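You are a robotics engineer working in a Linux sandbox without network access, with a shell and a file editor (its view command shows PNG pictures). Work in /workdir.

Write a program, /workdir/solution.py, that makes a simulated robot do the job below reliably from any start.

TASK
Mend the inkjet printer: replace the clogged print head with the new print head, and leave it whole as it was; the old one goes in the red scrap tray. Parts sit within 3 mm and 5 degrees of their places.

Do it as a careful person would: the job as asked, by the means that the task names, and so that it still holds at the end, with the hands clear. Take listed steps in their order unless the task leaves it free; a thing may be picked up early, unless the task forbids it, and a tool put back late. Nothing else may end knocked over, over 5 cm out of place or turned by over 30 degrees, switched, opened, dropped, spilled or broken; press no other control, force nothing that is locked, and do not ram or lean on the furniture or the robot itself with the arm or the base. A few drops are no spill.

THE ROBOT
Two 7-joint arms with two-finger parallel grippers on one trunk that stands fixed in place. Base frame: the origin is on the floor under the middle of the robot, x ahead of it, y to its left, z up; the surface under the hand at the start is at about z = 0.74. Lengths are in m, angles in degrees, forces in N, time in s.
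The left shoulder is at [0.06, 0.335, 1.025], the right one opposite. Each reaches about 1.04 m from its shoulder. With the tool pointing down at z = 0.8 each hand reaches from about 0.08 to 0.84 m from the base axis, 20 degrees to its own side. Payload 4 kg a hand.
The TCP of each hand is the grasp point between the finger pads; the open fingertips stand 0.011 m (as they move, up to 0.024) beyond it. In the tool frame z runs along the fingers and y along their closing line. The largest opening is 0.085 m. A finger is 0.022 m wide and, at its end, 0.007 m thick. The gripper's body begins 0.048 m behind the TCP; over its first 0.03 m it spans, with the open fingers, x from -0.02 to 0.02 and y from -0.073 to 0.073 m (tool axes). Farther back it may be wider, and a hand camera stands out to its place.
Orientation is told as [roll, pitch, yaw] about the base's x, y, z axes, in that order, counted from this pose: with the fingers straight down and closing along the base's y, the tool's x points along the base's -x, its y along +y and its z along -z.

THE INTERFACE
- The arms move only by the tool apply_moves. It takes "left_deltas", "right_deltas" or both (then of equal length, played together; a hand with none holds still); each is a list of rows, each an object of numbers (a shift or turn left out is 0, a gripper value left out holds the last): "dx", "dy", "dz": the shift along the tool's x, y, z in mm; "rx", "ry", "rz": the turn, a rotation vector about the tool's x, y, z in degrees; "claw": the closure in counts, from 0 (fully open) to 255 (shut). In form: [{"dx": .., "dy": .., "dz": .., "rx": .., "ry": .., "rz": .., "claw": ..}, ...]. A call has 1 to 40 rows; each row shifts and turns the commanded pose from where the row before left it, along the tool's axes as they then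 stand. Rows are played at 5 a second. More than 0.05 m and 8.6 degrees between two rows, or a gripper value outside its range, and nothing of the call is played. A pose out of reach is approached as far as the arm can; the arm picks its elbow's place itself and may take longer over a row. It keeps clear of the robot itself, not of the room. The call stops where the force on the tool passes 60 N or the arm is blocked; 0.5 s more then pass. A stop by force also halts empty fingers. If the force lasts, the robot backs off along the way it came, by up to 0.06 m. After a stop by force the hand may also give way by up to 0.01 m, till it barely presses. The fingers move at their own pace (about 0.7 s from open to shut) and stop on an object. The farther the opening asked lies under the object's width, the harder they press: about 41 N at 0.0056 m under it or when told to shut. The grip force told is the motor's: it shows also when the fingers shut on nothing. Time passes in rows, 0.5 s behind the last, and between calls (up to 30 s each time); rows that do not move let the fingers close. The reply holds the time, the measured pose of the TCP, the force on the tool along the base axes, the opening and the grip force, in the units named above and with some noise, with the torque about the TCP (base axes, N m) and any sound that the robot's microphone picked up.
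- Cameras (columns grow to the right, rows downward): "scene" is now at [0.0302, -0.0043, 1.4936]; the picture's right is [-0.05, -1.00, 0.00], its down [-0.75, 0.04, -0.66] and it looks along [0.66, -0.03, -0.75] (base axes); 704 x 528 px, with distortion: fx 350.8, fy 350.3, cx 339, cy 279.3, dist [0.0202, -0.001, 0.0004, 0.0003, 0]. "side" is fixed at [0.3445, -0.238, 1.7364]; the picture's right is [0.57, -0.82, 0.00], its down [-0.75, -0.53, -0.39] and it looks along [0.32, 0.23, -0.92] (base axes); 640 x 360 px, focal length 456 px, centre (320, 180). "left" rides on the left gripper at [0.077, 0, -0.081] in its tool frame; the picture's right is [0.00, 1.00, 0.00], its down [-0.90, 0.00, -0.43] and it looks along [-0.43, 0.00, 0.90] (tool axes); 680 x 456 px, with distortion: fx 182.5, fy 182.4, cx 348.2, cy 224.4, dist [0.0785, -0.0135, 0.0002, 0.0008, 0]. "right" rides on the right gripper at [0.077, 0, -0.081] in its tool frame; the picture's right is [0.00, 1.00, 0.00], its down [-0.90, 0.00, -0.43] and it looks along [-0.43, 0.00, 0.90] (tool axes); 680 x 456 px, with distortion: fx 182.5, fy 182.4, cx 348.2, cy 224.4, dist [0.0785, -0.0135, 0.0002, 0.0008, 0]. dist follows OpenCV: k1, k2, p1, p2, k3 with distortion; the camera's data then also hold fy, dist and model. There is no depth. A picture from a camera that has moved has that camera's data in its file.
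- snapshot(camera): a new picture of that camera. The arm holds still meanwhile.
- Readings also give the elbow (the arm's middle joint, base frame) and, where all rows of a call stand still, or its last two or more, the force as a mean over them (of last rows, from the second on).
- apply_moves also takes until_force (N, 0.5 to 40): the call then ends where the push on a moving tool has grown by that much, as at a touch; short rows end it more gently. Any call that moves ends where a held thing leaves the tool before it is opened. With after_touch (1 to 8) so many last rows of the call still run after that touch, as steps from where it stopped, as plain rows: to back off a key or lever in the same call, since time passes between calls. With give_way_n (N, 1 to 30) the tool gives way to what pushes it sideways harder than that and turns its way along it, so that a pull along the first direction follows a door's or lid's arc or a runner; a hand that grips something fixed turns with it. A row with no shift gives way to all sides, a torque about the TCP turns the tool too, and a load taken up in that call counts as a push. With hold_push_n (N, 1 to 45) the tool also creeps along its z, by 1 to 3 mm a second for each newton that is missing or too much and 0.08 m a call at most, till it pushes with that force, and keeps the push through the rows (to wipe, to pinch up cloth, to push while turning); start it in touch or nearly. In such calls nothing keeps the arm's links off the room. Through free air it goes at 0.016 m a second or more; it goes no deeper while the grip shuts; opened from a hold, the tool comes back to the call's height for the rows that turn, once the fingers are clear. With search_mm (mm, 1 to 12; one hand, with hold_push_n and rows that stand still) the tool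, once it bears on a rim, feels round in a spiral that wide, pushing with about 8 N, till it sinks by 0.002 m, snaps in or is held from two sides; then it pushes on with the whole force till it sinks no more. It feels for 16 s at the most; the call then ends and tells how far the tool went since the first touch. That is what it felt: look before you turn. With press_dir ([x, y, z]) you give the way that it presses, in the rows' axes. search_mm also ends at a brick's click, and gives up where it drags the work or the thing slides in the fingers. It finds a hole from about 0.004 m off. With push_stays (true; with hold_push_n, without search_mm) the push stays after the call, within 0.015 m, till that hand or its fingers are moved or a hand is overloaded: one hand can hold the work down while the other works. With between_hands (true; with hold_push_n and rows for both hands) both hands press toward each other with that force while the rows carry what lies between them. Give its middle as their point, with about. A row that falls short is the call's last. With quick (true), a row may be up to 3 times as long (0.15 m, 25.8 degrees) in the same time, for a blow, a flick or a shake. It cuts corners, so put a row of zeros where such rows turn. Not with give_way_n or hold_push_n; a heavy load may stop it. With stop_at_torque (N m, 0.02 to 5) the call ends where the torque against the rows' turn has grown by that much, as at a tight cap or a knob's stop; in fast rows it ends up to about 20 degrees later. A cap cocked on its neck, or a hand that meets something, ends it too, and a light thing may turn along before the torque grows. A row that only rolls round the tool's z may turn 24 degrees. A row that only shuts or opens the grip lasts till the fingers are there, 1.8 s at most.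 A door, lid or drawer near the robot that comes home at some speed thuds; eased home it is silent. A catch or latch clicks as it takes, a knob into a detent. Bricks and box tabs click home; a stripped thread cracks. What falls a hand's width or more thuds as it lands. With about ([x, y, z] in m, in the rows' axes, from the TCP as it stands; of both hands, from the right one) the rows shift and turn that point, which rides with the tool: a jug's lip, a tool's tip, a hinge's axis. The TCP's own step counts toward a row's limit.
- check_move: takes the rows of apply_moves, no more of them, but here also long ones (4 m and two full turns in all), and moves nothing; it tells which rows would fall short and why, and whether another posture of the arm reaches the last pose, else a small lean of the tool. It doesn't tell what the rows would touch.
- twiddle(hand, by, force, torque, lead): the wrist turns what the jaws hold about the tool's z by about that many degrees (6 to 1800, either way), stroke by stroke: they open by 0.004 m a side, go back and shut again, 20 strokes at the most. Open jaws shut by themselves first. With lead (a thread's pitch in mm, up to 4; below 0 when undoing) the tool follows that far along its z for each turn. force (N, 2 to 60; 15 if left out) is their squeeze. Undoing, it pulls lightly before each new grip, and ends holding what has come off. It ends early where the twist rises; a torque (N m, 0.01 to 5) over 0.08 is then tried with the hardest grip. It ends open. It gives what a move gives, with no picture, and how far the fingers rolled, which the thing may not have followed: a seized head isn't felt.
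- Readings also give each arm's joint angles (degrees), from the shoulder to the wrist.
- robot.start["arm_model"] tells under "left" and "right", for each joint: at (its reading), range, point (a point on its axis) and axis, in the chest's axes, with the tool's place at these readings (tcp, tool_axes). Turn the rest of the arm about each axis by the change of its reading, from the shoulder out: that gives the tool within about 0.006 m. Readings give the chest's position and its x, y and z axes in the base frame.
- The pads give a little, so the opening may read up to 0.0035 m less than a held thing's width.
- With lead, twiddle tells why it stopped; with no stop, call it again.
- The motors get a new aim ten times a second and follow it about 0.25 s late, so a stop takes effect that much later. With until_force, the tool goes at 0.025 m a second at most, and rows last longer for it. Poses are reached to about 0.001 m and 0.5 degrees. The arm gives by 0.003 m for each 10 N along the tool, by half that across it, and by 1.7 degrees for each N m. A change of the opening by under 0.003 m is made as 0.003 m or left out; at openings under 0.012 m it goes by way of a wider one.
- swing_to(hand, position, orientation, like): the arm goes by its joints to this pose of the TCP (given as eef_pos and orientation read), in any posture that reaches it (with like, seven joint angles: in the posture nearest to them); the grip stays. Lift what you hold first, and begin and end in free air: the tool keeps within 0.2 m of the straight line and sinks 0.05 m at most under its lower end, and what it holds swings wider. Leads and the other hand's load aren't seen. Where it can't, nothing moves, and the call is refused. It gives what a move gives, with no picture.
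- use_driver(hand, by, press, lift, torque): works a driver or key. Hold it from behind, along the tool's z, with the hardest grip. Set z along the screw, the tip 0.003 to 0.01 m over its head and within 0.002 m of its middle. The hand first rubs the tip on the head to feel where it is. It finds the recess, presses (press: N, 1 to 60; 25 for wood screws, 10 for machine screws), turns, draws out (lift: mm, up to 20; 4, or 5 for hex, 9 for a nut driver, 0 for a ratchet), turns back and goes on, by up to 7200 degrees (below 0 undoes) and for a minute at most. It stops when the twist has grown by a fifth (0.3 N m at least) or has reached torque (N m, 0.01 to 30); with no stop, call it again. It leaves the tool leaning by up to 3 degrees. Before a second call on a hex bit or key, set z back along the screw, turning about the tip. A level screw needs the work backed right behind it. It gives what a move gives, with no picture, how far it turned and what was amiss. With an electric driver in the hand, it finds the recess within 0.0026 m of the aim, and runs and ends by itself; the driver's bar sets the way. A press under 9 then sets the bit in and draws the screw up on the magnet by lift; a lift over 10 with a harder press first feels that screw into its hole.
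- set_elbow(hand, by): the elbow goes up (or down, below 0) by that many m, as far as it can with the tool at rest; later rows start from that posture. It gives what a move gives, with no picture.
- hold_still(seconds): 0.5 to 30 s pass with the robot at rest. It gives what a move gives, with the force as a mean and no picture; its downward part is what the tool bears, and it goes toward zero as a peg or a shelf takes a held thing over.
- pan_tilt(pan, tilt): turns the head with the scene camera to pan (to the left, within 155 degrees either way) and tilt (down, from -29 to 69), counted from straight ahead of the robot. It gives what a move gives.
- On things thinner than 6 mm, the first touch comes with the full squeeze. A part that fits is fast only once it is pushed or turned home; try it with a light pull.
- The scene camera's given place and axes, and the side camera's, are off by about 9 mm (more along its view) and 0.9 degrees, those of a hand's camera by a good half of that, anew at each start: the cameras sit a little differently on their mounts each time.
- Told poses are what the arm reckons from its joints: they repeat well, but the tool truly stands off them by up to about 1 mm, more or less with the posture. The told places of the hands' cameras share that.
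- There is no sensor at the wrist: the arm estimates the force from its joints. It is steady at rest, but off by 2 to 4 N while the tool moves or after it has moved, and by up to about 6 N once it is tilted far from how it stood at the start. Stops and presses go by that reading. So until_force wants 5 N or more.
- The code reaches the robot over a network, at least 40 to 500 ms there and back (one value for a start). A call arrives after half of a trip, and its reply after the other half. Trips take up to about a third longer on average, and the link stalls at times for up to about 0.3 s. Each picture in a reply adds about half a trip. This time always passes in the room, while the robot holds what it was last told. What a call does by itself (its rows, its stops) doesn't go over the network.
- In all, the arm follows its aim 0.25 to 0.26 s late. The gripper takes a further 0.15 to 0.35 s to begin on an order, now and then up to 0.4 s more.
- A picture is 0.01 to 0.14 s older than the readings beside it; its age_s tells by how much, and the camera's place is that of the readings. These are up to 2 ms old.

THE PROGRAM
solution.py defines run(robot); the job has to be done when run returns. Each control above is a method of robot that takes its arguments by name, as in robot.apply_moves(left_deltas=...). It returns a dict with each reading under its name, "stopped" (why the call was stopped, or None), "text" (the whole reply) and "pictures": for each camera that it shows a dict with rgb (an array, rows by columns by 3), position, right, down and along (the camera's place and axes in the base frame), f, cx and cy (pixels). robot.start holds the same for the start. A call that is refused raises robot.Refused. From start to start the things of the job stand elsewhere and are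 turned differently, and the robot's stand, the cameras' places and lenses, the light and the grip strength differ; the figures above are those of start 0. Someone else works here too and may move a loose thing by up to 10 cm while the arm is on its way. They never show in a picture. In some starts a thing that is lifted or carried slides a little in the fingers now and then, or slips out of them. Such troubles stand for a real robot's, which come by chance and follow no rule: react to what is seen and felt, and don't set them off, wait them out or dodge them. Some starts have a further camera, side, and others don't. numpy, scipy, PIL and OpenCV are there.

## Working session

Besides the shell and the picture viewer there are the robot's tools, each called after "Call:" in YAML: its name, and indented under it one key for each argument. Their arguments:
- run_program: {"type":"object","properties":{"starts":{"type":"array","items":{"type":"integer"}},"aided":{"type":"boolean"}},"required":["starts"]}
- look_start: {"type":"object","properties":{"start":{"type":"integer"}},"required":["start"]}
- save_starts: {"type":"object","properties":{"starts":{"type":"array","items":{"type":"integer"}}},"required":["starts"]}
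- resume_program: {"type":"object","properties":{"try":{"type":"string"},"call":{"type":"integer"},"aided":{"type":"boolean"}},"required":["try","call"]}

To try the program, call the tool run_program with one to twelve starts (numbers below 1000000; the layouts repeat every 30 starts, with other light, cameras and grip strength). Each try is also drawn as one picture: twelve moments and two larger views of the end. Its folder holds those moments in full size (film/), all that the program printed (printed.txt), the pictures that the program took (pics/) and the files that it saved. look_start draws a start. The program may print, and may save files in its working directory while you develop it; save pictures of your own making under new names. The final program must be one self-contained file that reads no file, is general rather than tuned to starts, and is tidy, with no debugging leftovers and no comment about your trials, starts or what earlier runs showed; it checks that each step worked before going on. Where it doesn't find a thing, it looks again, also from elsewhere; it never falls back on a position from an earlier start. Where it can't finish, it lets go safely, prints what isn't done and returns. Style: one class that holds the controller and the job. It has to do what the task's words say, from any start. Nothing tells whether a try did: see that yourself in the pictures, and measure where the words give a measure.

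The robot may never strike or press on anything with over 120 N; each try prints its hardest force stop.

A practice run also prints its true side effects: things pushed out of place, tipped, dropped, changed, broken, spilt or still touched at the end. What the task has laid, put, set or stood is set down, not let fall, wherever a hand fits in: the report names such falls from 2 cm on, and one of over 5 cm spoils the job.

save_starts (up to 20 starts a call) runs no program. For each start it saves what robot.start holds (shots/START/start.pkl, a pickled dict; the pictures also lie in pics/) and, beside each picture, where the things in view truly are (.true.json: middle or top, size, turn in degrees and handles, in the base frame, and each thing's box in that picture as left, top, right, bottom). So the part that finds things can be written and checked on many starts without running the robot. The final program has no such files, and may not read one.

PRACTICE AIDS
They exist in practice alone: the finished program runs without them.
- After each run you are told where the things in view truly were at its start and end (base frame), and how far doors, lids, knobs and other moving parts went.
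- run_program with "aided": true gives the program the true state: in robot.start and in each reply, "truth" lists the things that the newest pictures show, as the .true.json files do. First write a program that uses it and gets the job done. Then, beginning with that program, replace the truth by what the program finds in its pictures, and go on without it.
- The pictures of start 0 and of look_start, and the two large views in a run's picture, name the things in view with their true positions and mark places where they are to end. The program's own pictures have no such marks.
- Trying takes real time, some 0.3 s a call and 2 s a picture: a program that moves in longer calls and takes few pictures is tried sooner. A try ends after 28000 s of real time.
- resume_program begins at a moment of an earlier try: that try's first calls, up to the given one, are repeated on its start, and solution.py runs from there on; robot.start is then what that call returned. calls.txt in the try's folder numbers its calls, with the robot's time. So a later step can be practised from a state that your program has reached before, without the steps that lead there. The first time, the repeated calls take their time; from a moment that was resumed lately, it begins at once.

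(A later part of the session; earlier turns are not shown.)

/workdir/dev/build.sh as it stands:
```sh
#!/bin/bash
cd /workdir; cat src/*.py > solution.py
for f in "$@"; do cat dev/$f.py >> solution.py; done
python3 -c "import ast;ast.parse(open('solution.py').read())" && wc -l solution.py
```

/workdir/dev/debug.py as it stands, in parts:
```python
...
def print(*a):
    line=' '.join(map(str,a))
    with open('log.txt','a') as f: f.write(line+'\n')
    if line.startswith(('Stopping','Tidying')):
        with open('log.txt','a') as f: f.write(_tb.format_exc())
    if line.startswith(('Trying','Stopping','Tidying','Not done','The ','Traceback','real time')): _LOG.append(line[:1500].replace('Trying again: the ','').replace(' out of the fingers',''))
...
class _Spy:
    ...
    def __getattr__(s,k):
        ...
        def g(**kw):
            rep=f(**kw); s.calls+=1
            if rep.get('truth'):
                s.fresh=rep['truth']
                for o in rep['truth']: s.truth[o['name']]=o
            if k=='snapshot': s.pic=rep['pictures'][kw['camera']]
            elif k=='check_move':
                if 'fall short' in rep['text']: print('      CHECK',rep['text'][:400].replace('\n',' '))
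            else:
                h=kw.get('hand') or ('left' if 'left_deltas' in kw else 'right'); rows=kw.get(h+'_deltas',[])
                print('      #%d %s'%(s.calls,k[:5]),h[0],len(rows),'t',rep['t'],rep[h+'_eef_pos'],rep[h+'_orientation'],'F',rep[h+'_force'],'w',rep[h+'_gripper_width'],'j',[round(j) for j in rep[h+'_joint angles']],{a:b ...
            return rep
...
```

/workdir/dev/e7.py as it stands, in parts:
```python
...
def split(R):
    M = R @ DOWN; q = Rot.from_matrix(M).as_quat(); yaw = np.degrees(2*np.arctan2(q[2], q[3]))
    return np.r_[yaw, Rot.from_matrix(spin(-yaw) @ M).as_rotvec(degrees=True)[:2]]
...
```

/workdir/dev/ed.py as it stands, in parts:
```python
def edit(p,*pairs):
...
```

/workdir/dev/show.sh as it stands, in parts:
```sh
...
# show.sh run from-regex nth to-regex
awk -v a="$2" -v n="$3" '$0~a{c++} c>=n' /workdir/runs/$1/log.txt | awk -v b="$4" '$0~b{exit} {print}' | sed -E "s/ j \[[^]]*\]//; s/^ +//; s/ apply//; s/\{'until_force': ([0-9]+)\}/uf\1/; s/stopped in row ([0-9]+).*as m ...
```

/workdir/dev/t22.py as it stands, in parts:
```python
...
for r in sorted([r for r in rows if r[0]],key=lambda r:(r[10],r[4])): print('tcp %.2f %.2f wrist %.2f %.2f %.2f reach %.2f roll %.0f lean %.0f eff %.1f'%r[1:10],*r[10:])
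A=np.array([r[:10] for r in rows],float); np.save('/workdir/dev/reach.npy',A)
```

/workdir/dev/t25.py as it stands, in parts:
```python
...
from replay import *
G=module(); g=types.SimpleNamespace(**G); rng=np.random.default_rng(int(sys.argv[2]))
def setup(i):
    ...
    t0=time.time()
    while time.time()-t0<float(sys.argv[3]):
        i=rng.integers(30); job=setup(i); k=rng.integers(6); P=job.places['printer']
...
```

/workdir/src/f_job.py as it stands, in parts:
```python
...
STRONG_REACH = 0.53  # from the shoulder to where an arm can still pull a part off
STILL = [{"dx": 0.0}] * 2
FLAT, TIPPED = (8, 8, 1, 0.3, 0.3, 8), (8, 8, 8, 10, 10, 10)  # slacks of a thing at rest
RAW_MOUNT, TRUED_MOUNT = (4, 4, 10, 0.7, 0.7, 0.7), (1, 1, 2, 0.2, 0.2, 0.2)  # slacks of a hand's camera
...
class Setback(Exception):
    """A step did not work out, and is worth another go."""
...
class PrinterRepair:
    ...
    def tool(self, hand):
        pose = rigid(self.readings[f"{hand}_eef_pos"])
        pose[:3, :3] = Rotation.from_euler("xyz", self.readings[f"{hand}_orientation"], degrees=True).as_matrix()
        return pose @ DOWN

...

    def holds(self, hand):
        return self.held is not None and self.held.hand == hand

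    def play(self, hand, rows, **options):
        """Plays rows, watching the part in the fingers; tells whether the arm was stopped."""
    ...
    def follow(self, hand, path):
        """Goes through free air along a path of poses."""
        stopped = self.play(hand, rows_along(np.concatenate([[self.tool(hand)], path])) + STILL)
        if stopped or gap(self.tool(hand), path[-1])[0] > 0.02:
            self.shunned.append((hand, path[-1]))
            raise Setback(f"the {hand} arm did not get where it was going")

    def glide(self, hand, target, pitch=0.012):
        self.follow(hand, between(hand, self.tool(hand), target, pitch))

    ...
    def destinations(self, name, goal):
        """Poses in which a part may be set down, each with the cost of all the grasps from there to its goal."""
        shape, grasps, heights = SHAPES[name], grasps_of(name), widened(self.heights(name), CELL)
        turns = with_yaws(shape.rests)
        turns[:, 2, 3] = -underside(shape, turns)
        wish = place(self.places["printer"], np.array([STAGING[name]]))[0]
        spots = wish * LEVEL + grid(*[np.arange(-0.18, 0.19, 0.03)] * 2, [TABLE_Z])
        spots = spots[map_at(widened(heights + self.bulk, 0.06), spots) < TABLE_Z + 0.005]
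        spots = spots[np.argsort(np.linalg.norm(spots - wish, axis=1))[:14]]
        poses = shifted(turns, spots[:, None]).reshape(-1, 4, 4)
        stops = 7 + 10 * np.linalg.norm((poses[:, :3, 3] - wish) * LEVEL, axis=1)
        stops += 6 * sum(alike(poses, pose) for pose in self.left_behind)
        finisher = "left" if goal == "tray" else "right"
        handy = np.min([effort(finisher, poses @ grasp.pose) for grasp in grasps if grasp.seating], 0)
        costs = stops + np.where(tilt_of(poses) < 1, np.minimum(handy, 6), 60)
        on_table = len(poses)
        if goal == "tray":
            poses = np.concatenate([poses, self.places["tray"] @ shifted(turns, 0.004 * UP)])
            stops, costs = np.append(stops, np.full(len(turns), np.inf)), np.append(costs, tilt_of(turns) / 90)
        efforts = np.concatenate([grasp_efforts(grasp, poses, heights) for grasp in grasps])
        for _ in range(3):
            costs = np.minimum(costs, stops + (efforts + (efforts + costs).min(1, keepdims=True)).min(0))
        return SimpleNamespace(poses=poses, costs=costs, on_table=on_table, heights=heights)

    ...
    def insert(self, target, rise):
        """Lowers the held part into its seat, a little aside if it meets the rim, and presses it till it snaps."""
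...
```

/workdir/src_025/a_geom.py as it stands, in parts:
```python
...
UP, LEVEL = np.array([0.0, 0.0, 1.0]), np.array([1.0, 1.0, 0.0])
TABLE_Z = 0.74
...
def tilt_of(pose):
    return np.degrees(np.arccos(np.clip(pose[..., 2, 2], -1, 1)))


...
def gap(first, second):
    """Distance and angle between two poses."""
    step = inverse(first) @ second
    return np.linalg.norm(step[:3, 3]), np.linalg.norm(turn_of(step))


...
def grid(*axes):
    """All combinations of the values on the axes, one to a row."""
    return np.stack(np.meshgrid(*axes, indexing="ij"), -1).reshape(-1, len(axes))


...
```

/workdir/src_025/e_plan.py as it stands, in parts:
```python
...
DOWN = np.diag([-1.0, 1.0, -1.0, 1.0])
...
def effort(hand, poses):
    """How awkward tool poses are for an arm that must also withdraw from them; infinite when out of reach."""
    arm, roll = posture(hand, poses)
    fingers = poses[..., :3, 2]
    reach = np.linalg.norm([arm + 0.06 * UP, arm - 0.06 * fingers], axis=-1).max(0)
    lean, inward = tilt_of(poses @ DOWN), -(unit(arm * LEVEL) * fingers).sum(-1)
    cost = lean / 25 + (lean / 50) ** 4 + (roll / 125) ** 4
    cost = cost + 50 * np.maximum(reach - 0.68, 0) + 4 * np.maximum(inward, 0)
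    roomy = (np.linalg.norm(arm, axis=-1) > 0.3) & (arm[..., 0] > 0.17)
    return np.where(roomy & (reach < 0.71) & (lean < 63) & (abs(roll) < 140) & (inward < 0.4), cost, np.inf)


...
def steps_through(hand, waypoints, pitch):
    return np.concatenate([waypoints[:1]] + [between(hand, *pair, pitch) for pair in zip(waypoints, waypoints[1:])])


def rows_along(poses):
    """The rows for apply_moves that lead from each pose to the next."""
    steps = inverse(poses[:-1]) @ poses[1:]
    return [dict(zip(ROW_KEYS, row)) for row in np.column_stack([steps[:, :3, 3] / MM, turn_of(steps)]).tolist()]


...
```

```bash
cd /workdir; cat > /tmp/e.py <<'EOF'
import sys; sys.path.insert(0,'/workdir/dev')
from ed import edit
edit('/workdir/src/f_job.py',
(('''        """Goes through free air along a path of poses."""
''','''
    def glide('''),
'''        """Goes through free air along a path of poses; in stages if the tool leans, as the elbow may then sink."""
        for stage in np.array_split(path, len(path) // 7 + 1 if tilt_of(path @ DOWN).max() > 25 else 1):
            if self.readings[f"{hand}_elbow"][2] < LOWEST_ELBOW:
                self.readings = self.robot.set_elbow(hand=hand, by=0.15)
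            stopped = self.play(hand, rows_along(steps_through(hand, [self.tool(hand), *stage], 0.046)) + STILL)
            if stopped or gap(self.tool(hand), stage[-1])[0] > 0.02:
                self.shunned.append((hand, path[-1]))
                raise Setback(f"the {hand} arm did not get where it was going")
'''),
('''STILL = [{"dx": 0.0}] * 2
''','''LOWEST_ELBOW = TABLE_Z + 0.32  # leaves room for what the elbow can sink in one stage of a move
STILL = [{"dx": 0.0}] * 2
'''))
edit('/workdir/dev/debug.py',("'j',[round(j) for j in rep[h+'_joint angles']],","'j',[round(j) for j in rep[h+'_joint angles']],'e',rep[h+'_elbow'][2],"))
EOF
python3 /tmp/e.py; sed -n '/def follow/,/def settle/p' src/f_job.py; dev/build.sh debug cont
```

```text
    def follow(self, hand, path):
        """Goes through free air along a path of poses; in stages if the tool leans, as the elbow may then sink."""
        for stage in np.array_split(path, len(path) // 7 + 1 if tilt_of(path @ DOWN).max() > 25 else 1):
            if self.readings[f"{hand}_elbow"][2] < LOWEST_ELBOW:
                self.readings = self.robot.set_elbow(hand=hand, by=0.15)
            stopped = self.play(hand, rows_along(steps_through(hand, [self.tool(hand), *stage], 0.046)) + STILL)
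            if stopped or gap(self.tool(hand), stage[-1])[0] > 0.02:
                self.shunned.append((hand, path[-1]))
                raise Setback(f"the {hand} arm did not get where it was going")

    def glide(self, hand, target, pitch=0.012):
        self.follow(hand, between(hand, self.tool(hand), target, pitch))

    def settle(self, hand, target):
1654 solution.py
```

Call:
resume_program:
  try: "027_start61"
  call: 241

```text
start 61: the program ran to its end; ended at 1149 s after 257 calls; force stops 0; side effects: none; picture: runs/029_start61/film.png
truly, at the start (base frame, m): new print head middle [0.696, 0.09, 0.765], turned -49.0 degrees; black ink cartridge middle [0.621, -0.174, 0.85], turned -90.0 degrees; colour ink cartridge middle [0.621, -0.201, 0.85], turned -90.0 degrees; clogged print head middle [0.616, -0.19, 0.835], turned -90.0 degrees; scrap tray top [0.57, 0.105, 0.744], turned -90.0 degrees; red scrap tray middle [0.57, 0.105, 0.755], turned -90.0 degrees; inkjet printer middle [0.64, -0.19, 0.802], turned -90.0 degrees
truly, at the end (base frame, m): new print head middle [0.618, -0.192, 0.835], turned -91.0 degrees; black ink cartridge middle [0.623, -0.175, 0.85], turned -90.0 degrees; colour ink cartridge middle [0.623, -0.203, 0.85], turned -90.0 degrees; clogged print head middle [0.569, 0.108, 0.769], turned 15.0 degrees; scrap tray top [0.57, 0.105, 0.744], turned -90.0 degrees; key cap middle [0.523, -0.611, 0.746], turned -116.0 degrees; key cap middle [0.527, -0.663, 0.746], turned -79.0 degrees; key cap middle [0.582, -0.612, 0.746], turned -125.0 degrees; key cap middle [0.578, -0.665, 0.746], turned -107.0 degrees; key cap middle [0.633, -0.612, 0.746], turned -59.0 degrees; key cap middle [0.632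, -0.666, 0.746], turned -59.0 degrees
black cartridge lies another way round. | left arm cannot reach there. | left arm did not get where it was going. | left arm cannot reach there. | left arm did not get where it was going. | fingers missed the black cartridge. | colour cartridge is not where it was. | The job is done
```

```bash
cd /workdir; awk '/look 010_left/{c=1} c{print} /PICK colour/{exit}' runs/029_start61/log.txt | grep -vE "sighting|look 0|  confirm " | sed -E "s/^ +//; s/ apply//; s/, / /g; s/stopped in row ([0-9]+).*as much.*/STOP\1/; s/ t [0-9.]+//; s/\{'until_force': ([0-9]+)\}/uf\1/" | cut -c1-215
```

```text
confirmed black cartridge: p[382.0 -264.8 764.6] yaw -117.3 tilt 179.9
#46 l 21 [0.3741 -0.2495 0.7821] [-0.2 45.0 119.7] F [-1.4 0.7 1.1] w 0.0731 j [26 73 -62 106 134 52 -97] e 1.156 uf7  
#47 l 3 [0.3729 -0.2494 0.7817] [-0.2 45.0 120.2] F [-1.2 0.5 1.1] w 0.0731 j [26 73 -62 106 134 53 -98] e 1.1558   
#48 l 1 [0.3729 -0.2492 0.7825] [0.2 45.3 120.4] F [-1.5 0.6 3.4] w 0.0532 j [26 73 -62 107 134 52 -98] e 1.1549   
grip known black cartridge: p[382.0 -264.8 764.6] yaw -117.3 tilt 179.9
grip seen  black cartridge: p[383.5 -267.0 764.3] yaw -157.4 tilt 179.3 | vs ref 2.7 mm 0.6 deg
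PUT black cartridge printer
CHECK left hand would fall short: row 23 (row 23: joint 2 7 at its end (1 is at the shoulder); short by 0.003 m and 5.0 degrees; another posture of the arm reaches the last pose)
Trying again: the left arm cannot reach there.
PUT black cartridge printer
#52 l 8 [0.3759 -0.2496 0.8085] [32.3 31.7 163.8] F [-2.8 -0.1 0.0] w 0.0532 j [20 77 -74 105 127 53 -118] e 1.1251   
#53 l 8 [0.3788 -0.2509 0.8086] [43.3 -0.1 -165.0] F [-2.7 -0.1 -0.9] w 0.0532 j [15 86 -85 103 122 54 -145] e 1.0601   
#54 l 9 [0.3841 -0.2506 0.8307] [31.9 -32.1 -133.1] F [-2.4 0.1 0.2] w 0.0532 j [12 92 -96 99 114 58 -173] e 1.015   
#55 set_e l 0 [0.3841 -0.2506 0.8309] [31.9 -32.0 -133.2] F [-2.4 0.1 0.4] w 0.0532 j [12 91 -94 99 113 56 -174] e 1.0269   
#56 l 8 [0.389 -0.2502 0.8206] [5.6 -44.3 -96.6] F [-2.3 0.2 0.1] w 0.0532 j [29 122 -144 98 133 94 -176] e 0.8031  stopped in row 6 (left hand): the arm was blocked (upper arm on something outside); the co 
Trying again: the left arm did not get where it was going.
PUT black cartridge printer
CHECK left hand would fall short: row 5 6 7 (row 5: joint 2 7 at its end (1 is at the shoulder); short by 0.008 m and 1.0 degrees; another posture of the arm reaches the last pose)
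Trying again: the left arm cannot reach there.
PUT black cartridge printer
#59 set_e l 0 [0.3891 -0.2501 0.8211] [5.7 -44.3 -96.7] F [-2.5 0.2 0.1] w 0.0532 j [29 122 -144 98 133 94 -176] e 0.8031   
#60 l 5 [0.3955 -0.2483 0.8319] [5.2 -45.6 -95.1] F [-2.8 -0.2 0.1] w 0.0532 j [30 122 -147 98 134 95 -175] e 0.8019  stopped in row 3 (left hand): the arm was blocked (upper arm on something outside); the co 
Trying again: the left arm did not get where it was going.
PUT black cartridge printer
#62 set_e l 0 [0.3965 -0.248 0.8309] [5.2 -45.4 -95.1] F [-3.3 -0.1 0.5] w 0.0532 j [29 122 -146 98 134 95 -175] e 0.8019   
#63 l 8 [0.3592 -0.2554 0.7988] [0.3 -45.0 -105.4] F [-2.2 -0.6 0.3] w 0.0532 j [27 122 -142 91 120 90 -164] e 0.8019   
grip known black cartridge: p[354.5 -272.7 780.8] yaw -14.8 tilt 89.8
grip seen  black cartridge: p[354.0 -274.0 778.4] yaw -14.8 tilt 90.5 | vs ref 1.0 mm 0.1 deg
#65 set_e l 0 [0.3613 -0.2518 0.7944] [-0.3 -44.8 -104.7] F [-1.8 0.2 -0.4] w 0.0532 j [12 102 -102 91 98 58 -174] e 0.9411   
#66 l 3 [0.3602 -0.2521 0.7941] [-0.3 -44.9 -104.7] F [-1.6 0.3 -0.2] w 0.0532 j [12 102 -102 91 98 58 -174] e 0.9411   
#67 l 14 [0.3601 -0.2526 0.7697] [-0.2 -44.8 -104.7] F [-1.7 -1.0 1.7] w 0.0532 j [11 104 -100 90 99 56 -173] e 0.928 uf6 STOP11
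#68 l 6 [0.3602 -0.2524 0.7697] [-0.2 -44.8 -104.7] F [-1.6 -0.9 1.6] w 0.0532 j [11 104 -100 90 99 55 -173] e 0.93 uf6 STOP3
#69 l 1 [0.3602 -0.2524 0.7697] [-0.2 -44.8 -104.7] F [-1.7 -1.3 1.1] w 0.0689 j [11 104 -100 90 99 55 -173] e 0.93   
#70 set_e l 0 [0.36 -0.2521 0.7699] [-0.7 -44.9 -104.3] F [-2.1 -0.3 0.1] w 0.0689 j [12 84 -72 90 75 28 -170] e 1.0782   
#71 l 7 [0.3708 -0.212 0.8121] [-0.1 -44.8 -104.7] F [-2.1 0.2 -0.6] w 0.0689 j [7 75 -70 95 62 25 -162] e 1.1391   
confirmed black cartridge: p[355.3 -270.9 750.1] yaw -14.9 tilt 90.1
PICK black cartridge printer right seating False w 53 gape 0.02 p[355.2 -271.2 767.7] yaw -104.9 tilt 0.2 1.2 s
#74 l 8 [0.3608 -0.0711 0.8608] [5.7 -35.8 -114.3] F [-1.9 -0.9 0.2] w 0.0689 j [-9 62 -74 110 53 32 -150] e 1.2301   
#75 l 8 [0.3492 0.0977 0.9086] [7.6 -24.5 -123.3] F [-2.1 -0.9 0.8] w 0.0689 j [-33 56 -90 119 46 51 -134] e 1.267   
#76 l 8 [0.3379 0.266 0.9561] [7.2 -13.7 -131.9] F [-1.9 -0.1 -0.6] w 0.0689 j [-59 56 -107 119 42 75 -112] e 1.2681   
#77 l 7 [0.3278 0.4081 0.9954] [3.8 -6.0 -139.1] F [-2.0 -0.5 -0.1] w 0.0689 j [-75 59 -117 113 45 96 -91] e 1.2461   
#78 l 7 [0.3202 0.5196 1.0206] [0.0 0.0 -145.1] F [-1.9 0.5 -0.1] w 0.0689 j [-89 55 -115 106 49 100 -64] e 1.268   
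#79 r 1 [0.3193 -0.5192 1.0207] [0.3 0.4 144.9] F [0.7 -0.3 -1.4] w 0.0728 j [-101 23 -87 106 24 74 -27] e 1.4151   
#81 r 19 [0.3551 -0.2712 0.8275] [-0.1 0.3 -104.8] F [-0.7 -1.6 0.0] w 0.0728 j [-38 48 -75 129 60 54 -1] e 1.314   
confirmed black cartridge: p[354.8 -266.1 749.7] yaw -14.4 tilt 90.2
#83 r 3 [0.355 -0.2667 0.8278] [-0.1 0.3 -104.8] F [0.2 -1.1 -1.0] w 0.0728 j [-37 47 -75 129 60 54 -1] e 1.3141   
#84 r 21 [0.3551 -0.2666 0.7759] [-0.2 0.0 -104.0] F [-0.5 -1.5 0.8] w 0.0728 j [-31 53 -66 132 72 50 -9] e 1.285 uf7 STOP20
#85 r 3 [0.3551 -0.2667 0.7758] [-0.3 0.0 -104.5] F [-0.3 -0.9 0.9] w 0.0731 j [-31 53 -65 132 72 49 -9] e 1.2853 uf7 STOP3
#86 r 1 [0.3548 -0.2666 0.7758] [-0.2 0.0 -104.5] F [-0.3 -0.9 0.3] w 0.0728 j [-31 52 -65 132 72 49 -10] e 1.286   
#87 r 7 [0.3549 -0.2668 0.8355] [0.1 0.0 -104.4] F [-0.1 -0.4 -2.1] w 0.0728 j [-37 46 -75 129 58 55 1] e 1.3229   
Trying again: the fingers missed the black cartridge.
HUNT ('black cartridge' array([ 0.35478875 -0.26612715  0.74968885]))
#88 r 1 [0.3549 -0.2667 0.8354] [0.1 0.0 -104.4] F [0.0 -0.5 -2.0] w 0.0848 j [-37 46 -75 129 58 54 1] e 1.3229   
#90 r 25 [0.3548 -0.2669 0.8611] [-0.2 0.0 88.4] F [0.0 -0.6 -1.7] w 0.0848 j [-17 21 -36 128 20 37 -126] e 1.419   
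#93 r 18 [0.3544 -0.266 0.8596] [-0.1 0.0 -167.1] F [0.6 -0.6 -1.8] w 0.0848 j [-35 33 -65 127 42 46 -45] e 1.382   
#96 r 18 [0.3552 -0.266 0.8588] [0.0 -0.1 -62.0] F [-0.8 -0.5 -1.1] w 0.0848 j [-40 53 -88 127 60 68 38] e 1.281   
twin merit 2.48 pattern 0.52 vs 2.50 0.00 SURE p[301.7 -249.1 749.1] yaw -17.4 tilt 90.1
twin merit 2.49 pattern 0.50 vs 2.50 0.00 SURE p[301.7 -249.1 749.1] yaw -17.0 tilt 90.1
found black cartridge: p[301.7 -249.1 749.1] yaw -17.0 tilt 90.1 36 s
PICK black cartridge printer left seating False w 52 gape 0.02 p[301.7 -249.4 766.9] yaw 163.2 tilt 0.3 1.3 s
#99 r 24 [0.3205 -0.5196 1.0211] [0.2 0.1 145.3] F [0.4 -0.1 -1.4] w 0.0848 j [-101 22 -85 106 23 73 -25] e 1.4182   
#100 l 1 [0.3203 0.5195 1.0205] [0.1 0.0 -145.1] F [-1.8 0.9 0.4] w 0.072 j [-89 55 -115 106 49 100 -64] e 1.268   
#102 l 31 [0.3029 -0.2492 0.8265] [0.0 -0.4 163.3] F [-2.3 0.9 0.9] w 0.072 j [45 69 -64 59 58 81 -79] e 1.1811   
confirmed black cartridge: p[302.5 -249.4 749.6] yaw -17.3 tilt 90.1
#104 l 3 [0.3031 -0.2497 0.8275] [0.0 -0.1 163.0] F [-2.0 0.4 0.0] w 0.072 j [45 69 -64 58 58 81 -79] e 1.182   
#105 l 21 [0.3025 -0.2495 0.7659] [-0.6 -0.3 163.0] F [-1.7 0.3 0.2] w 0.072 j [46 74 -62 60 61 76 -81] e 1.1502 uf7  
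#106 l 3 [0.3025 -0.2494 0.7684] [-0.1 -0.1 163.0] F [-1.8 0.5 -0.4] w 0.072 j [45 73 -62 61 61 75 -81] e 1.1519   
#107 l 3 [0.3026 -0.2502 0.7671] [0.1 -0.6 163.0] F [-1.9 0.9 0.1] w 0.072 j [45 74 -62 60 60 76 -80] e 1.15   
#108 l 1 [0.3026 -0.2505 0.7675] [0.1 -0.6 163.0] F [-2.8 0.8 2.5] w 0.0521 j [45 73 -62 60 60 76 -80] e 1.15   
grip known black cartridge: p[302.5 -249.4 749.6] yaw -17.3 tilt 90.1
grip seen  black cartridge: p[301.3 -250.3 748.8] yaw -17.4 tilt 90.1 | vs ref 1.7 mm 0.1 deg
PUT black cartridge printer
#111 l 21 [0.3849 -0.2386 0.7809] [0.2 -0.4 30.1] F [-2.2 -0.3 0.4] w 0.0521 j [40 80 -76 52 73 86 60] e 1.1081   
grip known black cartridge: p[385.7 -239.3 763.0] yaw -150.0 tilt 90.0
grip seen  black cartridge: p[385.8 -238.4 759.5] yaw -150.0 tilt 90.0 | vs ref 2.8 mm 0.1 deg
#113 l 3 [0.385 -0.2379 0.7832] [0.2 -0.4 30.1] F [-1.7 -0.1 0.3] w 0.0521 j [40 79 -76 52 73 86 60] e 1.1101   
#114 l 10 [0.3854 -0.2381 0.7702] [0.0 -0.4 30.1] F [-2.2 0.7 1.6] w 0.0521 j [40 80 -75 52 73 85 60] e 1.1041 uf6 STOP8
#115 l 5 [0.3858 -0.238 0.7703] [0.1 -0.5 29.6] F [-2.0 1.4 1.7] w 0.0521 j [40 80 -75 52 73 85 61] e 1.1051 uf6 STOP3
#116 l 1 [0.3858 -0.238 0.7703] [0.1 -0.5 29.6] F [-2.0 1.0 1.2] w 0.0675 j [40 80 -75 52 73 85 61] e 1.1051   
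#117 l 7 [0.3848 -0.238 0.8298] [0.0 -0.5 29.6] F [-1.9 1.1 -0.4] w 0.0675 j [40 75 -75 50 69 89 62] e 1.1398   
confirmed black cartridge: p[386.0 -238.0 749.5] yaw -150.2 tilt 90.0
PICK black cartridge printer left seating False w 53 gape 0.02 p[376.9 -222.1 767.5] yaw 119.7 tilt 45.0 1.6 s
#119 l 1 [0.3845 -0.238 0.8302] [0.3 -0.6 29.7] F [-1.8 1.1 0.0] w 0.0728 j [41 75 -75 49 69 89 62] e 1.1398   
#121 l 9 [0.3748 -0.2198 0.8244] [-13.4 7.9 60.6] F [-2.2 0.3 0.9] w 0.0728 j [28 70 -74 80 78 68 11] e 1.1782   
#122 l 9 [0.3637 -0.2003 0.817] [-15.9 28.1 89.4] F [-1.8 -0.5 -0.3] w 0.0728 j [22 66 -70 104 104 53 -49] e 1.2011   
#123 l 8 [0.3572 -0.1851 0.8099] [0.1 45.0 119.6] F [-2.6 -0.7 0.0] w 0.0728 j [17 75 -73 119 134 62 -94] e 1.139   
confirmed black cartridge: p[386.8 -238.8 749.3] yaw -150.1 tilt 90.0
#125 l 3 [0.3562 -0.1865 0.81] [0.1 45.0 120.0] F [-2.0 -0.2 -0.2] w 0.0728 j [18 75 -73 119 134 63 -94] e 1.139   
#126 l 21 [0.3778 -0.2241 0.7669] [0.1 45.0 120.0] F [-2.6 1.9 0.3] w 0.0728 j [20 81 -70 110 138 59 -92] e 1.0989 uf7  
#127 l 3 [0.3778 -0.2231 0.7669] [0.1 45.0 120.0] F [-2.5 1.5 0.1] w 0.0728 j [20 81 -70 110 138 60 -92] e 1.099   
#128 l 1 [0.3775 -0.2232 0.7671] [0.1 45.0 120.0] F [-2.6 1.6 -0.1] w 0.0532 j [20 81 -70 110 138 60 -92] e 1.0991   
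grip known black cartridge: p[386.8 -238.8 749.3] yaw -150.1 tilt 90.0
PUT black cartridge printer
#131 l 8 [0.3737 -0.2295 0.799] [30.8 30.8 159.2] F [-2.5 1.8 -0.7] w 0.0532 j [15 84 -82 107 126 58 -107] e 1.0719   
#132 l 8 [0.3682 -0.2376 0.809] [41.4 0.3 -172.4] F [-2.0 -0.6 0.6] w 0.0532 j [13 92 -92 102 116 59 -129] e 1.0201   
#133 set_e l 0 [0.3684 -0.2378 0.8095] [41.5 0.4 -172.4] F [-2.4 0.5 0.7] w 0.0532 j [16 70 -67 103 111 32 -144] e 1.1701   
#134 l 9 [0.3655 -0.2458 0.828] [30.8 -31.3 -144.2] F [-1.7 0.2 0.5] w 0.0532 j [12 74 -73 96 86 30 -156] e 1.146   
#135 l 8 [0.3602 -0.2523 0.809] [0.1 -45.0 -105.4] F [-2.4 -0.7 0.9] w 0.0532 j [11 80 -75 91 72 31 -168] e 1.1009   
grip known black cartridge: p[355.2 -269.4 790.8] yaw -15.4 tilt 0.1
grip seen  black cartridge: p[355.0 -270.5 790.4] yaw -15.3 tilt 1.4 | vs ref 1.2 mm 1.4 deg
#137 l 3 [0.3607 -0.2523 0.8081] [0.1 -45.0 -104.9] F [-2.4 -0.5 0.4] w 0.0532 j [11 79 -73 91 70 29 -168] e 1.1121   
#138 l 14 [0.3609 -0.2521 0.7839] [0.1 -45.0 -104.9] F [-2.5 -0.2 1.4] w 0.0532 j [15 74 -60 91 52 18 -156] e 1.1481 uf6 STOP11
#139 l 6 [0.3609 -0.252 0.7839] [0.1 -45.0 -104.9] F [-2.6 -0.2 2.1] w 0.0532 j [15 74 -60 91 53 18 -156] e 1.1481 uf6 STOP3
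#140 l 1 [0.3609 -0.252 0.7839] [0.0 -45.0 -104.9] F [-2.5 -0.5 1.5] w 0.0689 j [15 74 -60 91 53 18 -156] e 1.1481   
#141 l 7 [0.3716 -0.2112 0.8263] [0.0 -45.0 -104.9] F [-2.3 -1.4 0.7] w 0.0689 j [8 70 -65 95 50 22 -153] e 1.1739   
confirmed black cartridge: p[356.1 -269.0 765.6] yaw -14.6 tilt 0.1
PICK black cartridge printer right seating True w 53 gape 0.02 p[356.1 -269.0 799.1] yaw -104.6 tilt 0.1 1.5 s
#144 l 8 [0.3617 -0.0703 0.8717] [5.1 -35.8 -113.9] F [-2.0 -0.8 1.1] w 0.0689 j [-9 60 -73 109 48 32 -147] e 1.243   
#145 l 8 [0.3492 0.0978 0.9151] [8.3 -24.9 -123.9] F [-1.3 0.1 1.9] w 0.0689 j [-34 54 -90 118 43 50 -130] e 1.2779   
#146 l 8 [0.3375 0.2673 0.9607] [7.2 -13.8 -131.8] F [-1.0 -0.6 -0.3] w 0.0689 j [-60 54 -107 118 40 74 -110] e 1.2771   
#147 l 7 [0.3292 0.4078 0.9977] [3.7 -5.9 -139.1] F [-2.1 -0.7 0.7] w 0.0689 j [-76 58 -116 112 44 95 -89] e 1.2549   
#148 l 7 [0.32 0.52 1.0197] [0.1 0.0 -144.9] F [-3.5 -0.6 0.3] w 0.0689 j [-90 54 -114 106 49 99 -63] e 1.2749   
#149 r 1 [0.3206 -0.5195 1.0211] [0.2 0.2 145.3] F [0.9 -1.1 -0.5] w 0.0728 j [-101 22 -85 106 23 73 -25] e 1.418   
#151 r 18 [0.3562 -0.2688 0.8597] [-0.3 -0.1 -104.6] F [-0.6 -0.8 0.0] w 0.0728 j [-40 44 -79 126 53 58 5] e 1.332   
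confirmed black cartridge: p[355.7 -265.8 765.6] yaw -14.3 tilt 0.2
#153 r 3 [0.3554 -0.2653 0.8586] [0.2 0.0 -104.6] F [-1.3 -2.4 -0.9] w 0.0728 j [-40 44 -79 127 54 57 4] e 1.334   
#154 r 20 [0.3555 -0.2655 0.799] [0.2 0.0 -104.1] F [-1.0 -0.7 0.5] w 0.0728 j [-33 49 -68 131 66 50 -5] e 1.3061 uf7  
#155 r 1 [0.3557 -0.2656 0.7992] [0.0 -0.5 -104.1] F [0.9 -0.8 -0.5] w 0.0532 j [-32 49 -68 130 66 51 -5] e 1.3049   
grip known black cartridge: p[355.7 -265.8 765.6] yaw -14.3 tilt 0.2
grip seen  black cartridge: p[355.3 -266.1 764.3] yaw -14.3 tilt 0.4 | vs ref 1.4 mm 0.2 deg
PUT black cartridge printer
#158 r 27 [0.5688 -0.1916 0.9409] [0.0 0.0 -89.3] F [-0.9 0.3 -1.7] w 0.0532 j [-18 55 -75 77 53 86 38] e 1.269   
grip known black cartridge: p[568.9 -191.5 907.3] yaw 0.5 tilt 0.3
grip seen  black cartridge: p[568.7 -191.8 906.3] yaw 0.6 tilt 0.2 | vs ref 0.4 mm 0.3 deg
fit share 0.87 mount p[0.0 0.0 0.0] r[0.0 0.0 0.0]
confirmed printer: p[564.9 -207.3 739.9] yaw 0.7 tilt 0.0
#160 r 3 [0.5706 -0.1914 0.9406] [0.0 -0.5 -89.3] F [-1.3 0.0 -0.6] w 0.0532 j [-17 55 -75 76 53 86 38] e 1.2689   
#161 r 3 [0.5697 -0.1915 0.9403] [0.0 0.0 -88.7] F [-0.1 -0.4 -2.4] w 0.0532 j [-18 56 -75 77 53 86 38] e 1.2681   
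#162 r 3 [0.5696 -0.1905 0.9411] [0.0 -0.5 -89.2] F [0.1 -1.0 -2.3] w 0.0532 j [-17 55 -75 76 53 86 38] e 1.269   
#163 r 3 [0.5695 -0.1917 0.9398] [0.0 0.0 -89.2] F [-0.5 -0.8 -1.1] w 0.0532 j [-18 55 -75 77 53 86 38] e 1.269   
#164 r 24 [0.5698 -0.1916 0.8847] [0.0 0.0 -89.2] F [-0.5 -1.0 0.7] w 0.0532 j [-18 59 -72 82 56 80 35] e 1.246 uf7 STOP20
#165 r 6 [0.5699 -0.1911 0.8847] [0.0 -0.5 -89.2] F [-1.0 -1.6 -0.1] w 0.0532 j [-17 59 -72 81 56 80 35] e 1.247 uf7 STOP3
#166 r 3 [0.5701 -0.1913 0.8846] [0.1 -0.5 -89.3] F [-1.3 -1.9 4.4] w 0.0532 j [-17 59 -72 81 56 80 35] e 1.248   
#167 r 3 [0.57 -0.1913 0.8845] [0.3 -0.4 -89.2] F [-0.4 -0.9 10.0] w 0.0532 j [-18 59 -72 82 56 79 35] e 1.2479   
#168 r 3 [0.5703 -0.1912 0.8844] [0.2 -0.5 -89.2] F [-3.1 -1.5 15.7] w 0.0532 j [-17 59 -72 81 56 80 35] e 1.248   
#169 r 3 [0.5699 -0.1911 0.8836] [0.1 -0.4 -89.2] F [-3.8 -2.4 18.3] w 0.0532 j [-17 59 -72 82 56 79 35] e 1.247   snap
#170 r 4 [0.5699 -0.1911 0.8836] [0.0 -0.4 -89.2] F [-0.1 -1.0 -0.6] w 0.0532 j [-17 59 -72 82 56 79 35] e 1.2481   
#171 r 1 [0.57 -0.1911 0.8836] [0.0 -0.4 -89.2] F [0.0 -0.7 -0.7] w 0.0689 j [-17 59 -72 82 56 79 35] e 1.2481   
#172 r 7 [0.5696 -0.1911 0.9436] [0.0 -0.4 -89.2] F [-0.1 -1.1 -2.2] w 0.0689 j [-17 55 -74 76 52 86 38] e 1.273   
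fit share 0.86 mount p[0.0 0.0 0.0] r[0.0 0.0 0.0]
confirmed black cartridge: p[569.4 -191.1 849.9] yaw 0.7 tilt 0.0
PICK colour cartridge printer right seating True w 53 gape 0.02 p[387.0 -361.0 799.0] yaw -90.0 tilt 0.0 1.3 s
```

```bash
cd /workdir; cat > /tmp/e.py <<'EOF'
import sys; sys.path.insert(0,'/workdir/dev')
from ed import edit
edit('/workdir/src/f_job.py',
(('''        """Goes through free air along a path of poses; in stages''','''
    def glide('''),
'''        """Goes through free air along a path of poses; in stages if the tool leans, as the elbow may then sink."""
        goal, leaning = path[-1], tilt_of(path @ DOWN).max() > 25
        while len(path):
            if self.elbow_room(hand) < 0.22:
                self.readings = self.robot.set_elbow(hand=hand, by=0.15)
            room = self.elbow_room(hand)
            stage, path = np.split(path, [max(int(room / 0.045), 1) if leaning else len(path)])
            stopped = self.play(hand, rows_along(steps_through(hand, [self.tool(hand), *stage], 0.046)) + STILL)
            if stopped or gap(self.tool(hand), stage[-1])[0] > 0.02 or self.elbow_room(hand) < min(room - 0.01, 0.12):
                self.shunned.append((hand, goal))
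                raise Setback(f"the {hand} arm did not get where it was going")
'''),
('''LOWEST_ELBOW = TABLE_Z + 0.32  # leaves room for what the elbow can sink in one stage of a move
''','''MIDFIELD = np.array([0.36, -0.02, TABLE_Z])  # where both arms have room to turn a part over
'''),
('''    def holds(self, hand):
''','''    def elbow_room(self, hand):
        """How far the elbow can sink before the arm comes near the table."""
        return self.readings[f"{hand}_elbow"][2] - TABLE_Z - 0.1

    def holds(self, hand):
'''),
('''        spots = wish * LEVEL + grid(*[np.arange(-0.18, 0.19, 0.03)] * 2, [TABLE_Z])
''','''        spots = wish * LEVEL + grid(np.arange(-0.18, 0.19, 0.03), np.arange(-0.18, 0.4, 0.03), [TABLE_Z])
'''),
('''        spots = spots[np.argsort(np.linalg.norm(spots - wish, axis=1))[:14]]
''','''        by_wish, by_midfield = (np.argsort(np.linalg.norm(spots - point, axis=1)) for point in (wish, MIDFIELD))
        spots = spots[np.union1d(by_wish[:14], by_midfield[:12:2])]
'''))
edit('/workdir/src/e_plan.py',
('''    return np.where(roomy & (reach < 0.71) & (lean < 63) & (abs(roll) < 140) & (inward < 0.4), cost, np.inf)
''','''    supple = (lean < 63) & (abs(roll) + 0.6 * lean < 140) & (inward < 0.4)
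    return np.where(roomy & supple & (reach < 0.71), cost, np.inf)
'''))
EOF
python3 /tmp/e.py; nproc; cd dev; sed -e "s/G=module()/G=module(os.environ.get('SRC','src'))/" -e "s/while time.time()-t0<float(sys.argv\[3\]):/for _ in range(int(sys.argv[3])):/" t25.py > t41.py
export OMP_NUM_THREADS=1 OPENBLAS_NUM_THREADS=1
(SRC=src_025 timeout 560 python3 t41.py nominal 0 > /tmp/n_old.txt &  SRC=src timeout 560 python3 t41.py nominal 0 > /tmp/n_new.txt; wait); paste -d'\n' /tmp/n_old.txt /tmp/n_new.txt | cut -c1-170
```

```text
2
0 [0.73 0.03] [['rta0'], ['rta0'], ['rtr0'], ['lta0', 'rpr0'], ['rpr0'], ['rpr0']]
0 [0.73 0.03] [['rta0'], ['rta0'], ['rtr0'], ['lta0', 'rpr0'], ['rpr0'], ['rpr0']]
2 [0.7  0.15] [['rta0'], ['rta0'], ['rtr0'], ['lta0', 'rpr0'], ['rpr0'], ['rpr0']]
2 [0.7  0.15] [['rta0'], ['rta0'], ['rtr0'], ['lta0', 'rpr0'], ['rpr0'], ['rpr0']]
4 [0.73 0.19] [['rta0'], ['rta0'], ['rtr0'], ['lta0', 'rpr0'], ['rpr0'], ['rpr0']]
4 [0.73 0.19] [['rta0'], ['rta0'], ['rtr0'], ['lta0', 'rpr0'], ['rpr0'], ['rpr0']]
6 [0.75 0.25] [['rta0'], ['rta0'], ['rta0', 'ltr0'], ['lta0', 'rpr0'], ['rpr0'], ['rpr0']]
6 [0.75 0.25] [['rta0'], ['rta0'], ['rta0', 'ltr0'], ['lta0', 'rpr0'], ['rpr0'], ['rpr0']]
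8 [0.75 0.2 ] [['rta0'], ['rta0'], ['rta0', 'ltr0'], ['lta0', 'rpr0'], ['rpr0'], ['rpr0']]
8 [0.75 0.2 ] [['rta0'], ['rta0'], ['rta0', 'ltr0'], ['lta0', 'rpr0'], ['rpr0'], ['rpr0']]
10 [0.71 0.1 ] [['rta0'], ['rta0'], ['rtr0'], ['lta0', 'rpr0'], ['rpr0'], ['rpr0']]
10 [0.71 0.1 ] [['rta0'], ['rta0'], ['rtr0'], ['lta0', 'rpr0'], ['rpr0'], ['rpr0']]
12 [0.71 0.1 ] [['rta0'], ['rta0'], ['rtr0'], ['lta0', 'rpr0'], ['rpr0'], ['rpr0']]
12 [0.71 0.1 ] [['rta0'], ['rta0'], ['rtr0'], ['lta0', 'rpr0'], ['rpr0'], ['rpr0']]
14 [0.7  0.18] [['rta0'], ['rta0'], ['rtr0'], ['lta0', 'rpr0'], ['rpr0'], ['rpr0']]
14 [0.7  0.18] [['rta0'], ['rta0'], ['rtr0'], ['lta0', 'rpr0'], ['rpr0'], ['rpr0']]
16 [0.73 0.2 ] [['rta0'], ['rta0'], ['rta0', 'ltr0'], ['lta0', 'rpr0'], ['rpr0'], ['rpr0']]
16 [0.73 0.2 ] [['rta0'], ['rta0'], ['rta0', 'ltr0'], ['lta0', 'rpr0'], ['rpr0'], ['rpr0']]
18 [0.75 0.28] [['rta0'], ['rta0'], ['rta0', 'ltr0'], ['lta0', 'rpr0'], ['rpr0'], ['rpr0']]
18 [0.75 0.28] [['rta0'], ['rta0'], ['rta0', 'ltr0'], ['lta0', 'rpr0'], ['rpr0'], ['rpr0']]
20 [0.74 0.05] [['rta0'], ['rta0'], ['rtr0'], ['lta0', 'rpr0'], ['rpr0'], ['rpr0']]
20 [0.74 0.05] [['rta0'], ['rta0'], ['rtr0'], ['lta0', 'rpr0'], ['rpr0'], ['rpr0']]
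22 [0.74 0.11] [['rta0'], ['rta0'], ['rtr0'], ['lta0', 'rpr0'], ['rpr0'], ['rpr0']]
22 [0.74 0.11] [['rta0'], ['rta0'], ['rtr0'], ['lta0', 'rpr0'], ['rpr0'], ['rpr0']]
24 [0.73 0.21] [['rta0'], ['rta0'], ['rtr0'], ['lta0', 'rpr0'], ['rpr0'], ['rpr0']]
24 [0.73 0.21] [['rta0'], ['rta0'], ['rtr0'], ['lta0', 'rpr0'], ['rpr0'], ['rpr0']]
26 [0.72 0.22] [['rta0'], ['rta0'], ['rta0', 'ltr0'], ['lta0', 'rpr0'], ['rpr0'], ['rpr0']]
26 [0.72 0.22] [['rta0'], ['rta0'], ['rta0', 'ltr0'], ['lta0', 'rpr0'], ['rpr0'], ['rpr0']]
28 [0.73 0.24] [['rta0'], ['rta0'], ['rta0', 'ltr0'], ['lta0', 'rpr0'], ['rpr0'], ['rpr0']]
28 [0.73 0.24] [['rta0'], ['rta0'], ['rta0', 'ltr0'], ['lta0', 'rpr0'], ['rpr0'], ['rpr0']]
30 [0.75 0.03] [['rta0'], ['rta0'], ['rtr0'], ['lta0', 'rpr0'], ['rpr0'], ['rpr0']]
30 [0.75 0.03] [['rta0'], ['rta0'], ['rtr0'], ['lta0', 'rpr0'], ['rpr0'], ['rpr0']]
32 [0.7  0.15] [['rta0'], ['rta0'], ['rtr0'], ['lta0', 'rpr0'], ['rpr0'], ['rpr0']]
32 [0.7  0.15] [['rta0'], ['rta0'], ['rtr0'], ['lta0', 'rpr0'], ['rpr0'], ['rpr0']]
34 [0.71 0.21] [['rta0'], ['rta0'], ['rtr0'], ['lta0', 'rpr0'], ['rpr0'], ['rpr0']]
34 [0.71 0.21] [['rta0'], ['rta0'], ['rtr0'], ['lta0', 'rpr0'], ['rpr0'], ['rpr0']]
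36 [0.72 0.17] [['rta0'], ['rta0'], ['rta0', 'ltr0'], ['lta0', 'rpr0'], ['rpr0'], ['rpr0']]
36 [0.72 0.17] [['rta0'], ['rta0'], ['rta0', 'ltr0'], ['lta0', 'rpr0'], ['rpr0'], ['rpr0']]
38 [0.74 0.23] [['rta0'], ['rta0'], ['rta0', 'ltr0'], ['lta0', 'rpr0'], ['rpr0'], ['rpr0']]
38 [0.74 0.23] [['rta0'], ['rta0'], ['rta0', 'ltr0'], ['lta0', 'rpr0'], ['rpr0'], ['rpr0']]
```

```bash
cd /workdir/dev; export OMP_NUM_THREADS=1 OPENBLAS_NUM_THREADS=1
cat > /tmp/cmp.py <<'EOF'
import sys,collections
a,b=[open(f).read().strip().split('\n') for f in sys.argv[1:3]]; n=min(len(a),len(b)); print(n,len(a),len(b))
L=lambda l:eval(l[l.rindex('['):])
for x in (a,b):
    r=[L(l) for l in x[:n]]; print('mean %.2f'%(sum(map(len,r))/n),'impasse',sum('IMPASSE' in k for k in r),'loop',sum('LOOP' in k for k in r),'rakes',sum(k.count('rake') for k in r),sorted(collections.Counter(map(len,r)).items()))
for x,y in zip(a,b):
    if len(L(y))>len(L(x))+1 or L(y)[-1] in('IMPASSE','LOOP') or L(x)[-1] in('IMPASSE','LOOP'): print(x[:150],'->',L(y))
EOF
(SRC=src_025 timeout 570 python3 t41.py table 1 40 > /tmp/t_old.txt &  SRC=src timeout 570 python3 t41.py table 1 40 > /tmp/t_new.txt; wait); python3 /tmp/cmp.py /tmp/t_old.txt /tmp/t_new.txt
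```

```text
79 95 79
mean 2.18 impasse 0 loop 0 rakes 4 [(0, 3), (1, 16), (2, 28), (3, 31), (7, 1)]
mean 2.16 impasse 0 loop 0 rakes 4 [(0, 3), (1, 16), (2, 29), (3, 30), (7, 1)]Traceback (most recent call last):
  File "/tmp/cmp.py", line 7, in <module>
    if len(L(y))>len(L(x))+1 or L(y)[-1] in('IMPASSE','LOOP') or L(x)[-1] in('IMPASSE','LOOP'): print(x[:150],'->',L(y))
                                ~~~~^^^^
IndexError: list index out of range
```

```bash
cd /workdir/dev; export OMP_NUM_THREADS=1 OPENBLAS_NUM_THREADS=1
(SRC=src_025 timeout 570 python3 t41.py bay 2 40 > /tmp/b_old.txt &  SRC=src timeout 570 python3 t41.py bay 2 40 > /tmp/b_new.txt; wait); python3 /tmp/cmp.py /tmp/b_old.txt /tmp/b_new.txt
```

```text
71 91 71
mean 2.27 impasse 0 loop 0 rakes 13 [(1, 22), (2, 17), (3, 26), (4, 3), (5, 3)]
mean 2.30 impasse 0 loop 0 rakes 13 [(1, 22), (2, 17), (3, 24), (4, 5), (5, 3)]
```

```bash
cd /workdir; diff -r src_025 src; dev/build.sh debug cont
```

```text
diff -r src_025/e_plan.py src/e_plan.py
37c37,38
<     return np.where(roomy & (reach < 0.71) & (lean < 63) & (abs(roll) < 140) & (inward < 0.4), cost, np.inf)
---
>     supple = (lean < 63) & (abs(roll) + 0.6 * lean < 140) & (inward < 0.4)
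>     return np.where(roomy & supple & (reach < 0.71), cost, np.inf)
diff -r src_025/f_job.py src/f_job.py
10a11
> MIDFIELD = np.array([0.36, -0.02, TABLE_Z])  # where both arms have room to turn a part over
57a59,62
>     def elbow_room(self, hand):
>         """How far the elbow can sink before the arm comes near the table."""
>         return self.readings[f"{hand}_elbow"][2] - TABLE_Z - 0.1
> 
86,90c91,101
<         """Goes through free air along a path of poses."""
<         stopped = self.play(hand, rows_along(np.concatenate([[self.tool(hand)], path])) + STILL)
<         if stopped or gap(self.tool(hand), path[-1])[0] > 0.02:
<             self.shunned.append((hand, path[-1]))
<             raise Setback(f"the {hand} arm did not get where it was going")
---
>         """Goes through free air along a path of poses; in stages if the tool leans, as the elbow may then sink."""
>         goal, leaning = path[-1], tilt_of(path @ DOWN).max() > 25
>         while len(path):
>             if self.elbow_room(hand) < 0.22:
>                 self.readings = self.robot.set_elbow(hand=hand, by=0.15)
>             room = self.elbow_room(hand)
>             stage, path = np.split(path, [max(int(room / 0.045), 1) if leaning else len(path)])
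>             stopped = self.play(hand, rows_along(steps_through(hand, [self.tool(hand), *stage], 0.046)) + STILL)
>             if stopped or gap(self.tool(hand), stage[-1])[0] > 0.02 or self.elbow_room(hand) < min(room - 0.01, 0.12):
>                 self.shunned.append((hand, goal))
>                 raise Setback(f"the {hand} arm did not get where it was going")
390c401
<         spots = wish * LEVEL + grid(*[np.arange(-0.18, 0.19, 0.03)] * 2, [TABLE_Z])
---
>         spots = wish * LEVEL + grid(np.arange(-0.18, 0.19, 0.03), np.arange(-0.18, 0.4, 0.03), [TABLE_Z])
392c403,404
<         spots = spots[np.argsort(np.linalg.norm(spots - wish, axis=1))[:14]]
---
>         by_wish, by_midfield = (np.argsort(np.linalg.norm(spots - point, axis=1)) for point in (wish, MIDFIELD))
>         spots = spots[np.union1d(by_wish[:14], by_midfield[:12:2])]
415c427,428
<         for batch in np.argsort(costs)[:48].reshape(-1, 8):
---
>         order = np.argsort(costs)[:np.isfinite(costs).sum()]
>         for batch in np.array_split(order, len(order) // 8 + 1):
546,547c559,561
<         hand, name = held.hand, held.name
<         cost, pose, taker = self.best_put(name, goal, hand, held.grip, held.width, self.destinations(name, goal))
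---
>         hand, name, choices = held.hand, held.name, self.destinations(held.name, goal)
>         choices.heights -= 2.5 * MM  # a grip is never quite as planned, so a fingertip may touch down first
>         cost, pose, taker = self.best_put(name, goal, hand, held.grip, held.width, choices)
549c563,565
<             raise Impasse(f"there is nowhere to put the {name}")
---
>             self.shunned.append((hand, self.tool(hand)))
>             self.lay_down()
>             raise Setback(f"the {name} could not be put anywhere as it was held")
579a596,602
>     def lay_down(self):
>         """Lowers the held part on whatever is below it, and lets go."""
>         held = self.held
>         self.feel(held.hand, shifted(self.tool(held.hand), -0.2 * UP))
>         self.lost = held.name, (self.tool(held.hand) @ held.grip)[:3, 3]
>         self.let_go(held.hand, held.width + held.gape)
> 
688,690c711
<                     held = self.held
<                     self.feel(held.hand, shifted(self.tool(held.hand), -0.2 * UP))
<                     self.let_go(held.hand, held.width + held.gape)
---
>                     self.lay_down()
1663 solution.py
```

Call:
resume_program:
  try: "027_start61"
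  call: 241

```text
start 61: the program ran to its end; ended at 1394 s after 349 calls; force stops 0; side effects: none; picture: runs/030_start61/film.png
truly, at the start (base frame, m): new print head middle [0.696, 0.09, 0.765], turned -49.0 degrees; black ink cartridge middle [0.621, -0.174, 0.85], turned -90.0 degrees; colour ink cartridge middle [0.621, -0.201, 0.85], turned -90.0 degrees; clogged print head middle [0.616, -0.19, 0.835], turned -90.0 degrees; scrap tray top [0.57, 0.105, 0.744], turned -90.0 degrees; red scrap tray middle [0.57, 0.105, 0.755], turned -90.0 degrees; inkjet printer middle [0.64, -0.19, 0.802], turned -90.0 degrees
truly, at the end (base frame, m): new print head middle [0.614, -0.191, 0.835], turned -91.0 degrees; black ink cartridge middle [0.619, -0.175, 0.85], turned -91.0 degrees; colour ink cartridge middle [0.619, -0.203, 0.85], turned -90.0 degrees; clogged print head middle [0.596, 0.121, 0.769], turned 16.0 degrees; scrap tray top [0.57, 0.105, 0.744], turned -90.0 degrees; key cap middle [0.523, -0.611, 0.746], turned -116.0 degrees; key cap middle [0.527, -0.663, 0.746], turned -79.0 degrees; key cap middle [0.582, -0.612, 0.746], turned -125.0 degrees; key cap middle [0.578, -0.665, 0.746], turned -107.0 degrees; key cap middle [0.633, -0.612, 0.746], turned -59.0 degrees; key cap middle [0.632, -0.666, 0.746], turned -59.0 degrees
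black cartridge lies another way round. | black cartridge is not where it was. | black cartridge is not where it was. | black cartridge is not where it was. | black cartridge slipped. | colour cartridge is not where it was. | The job is done
```

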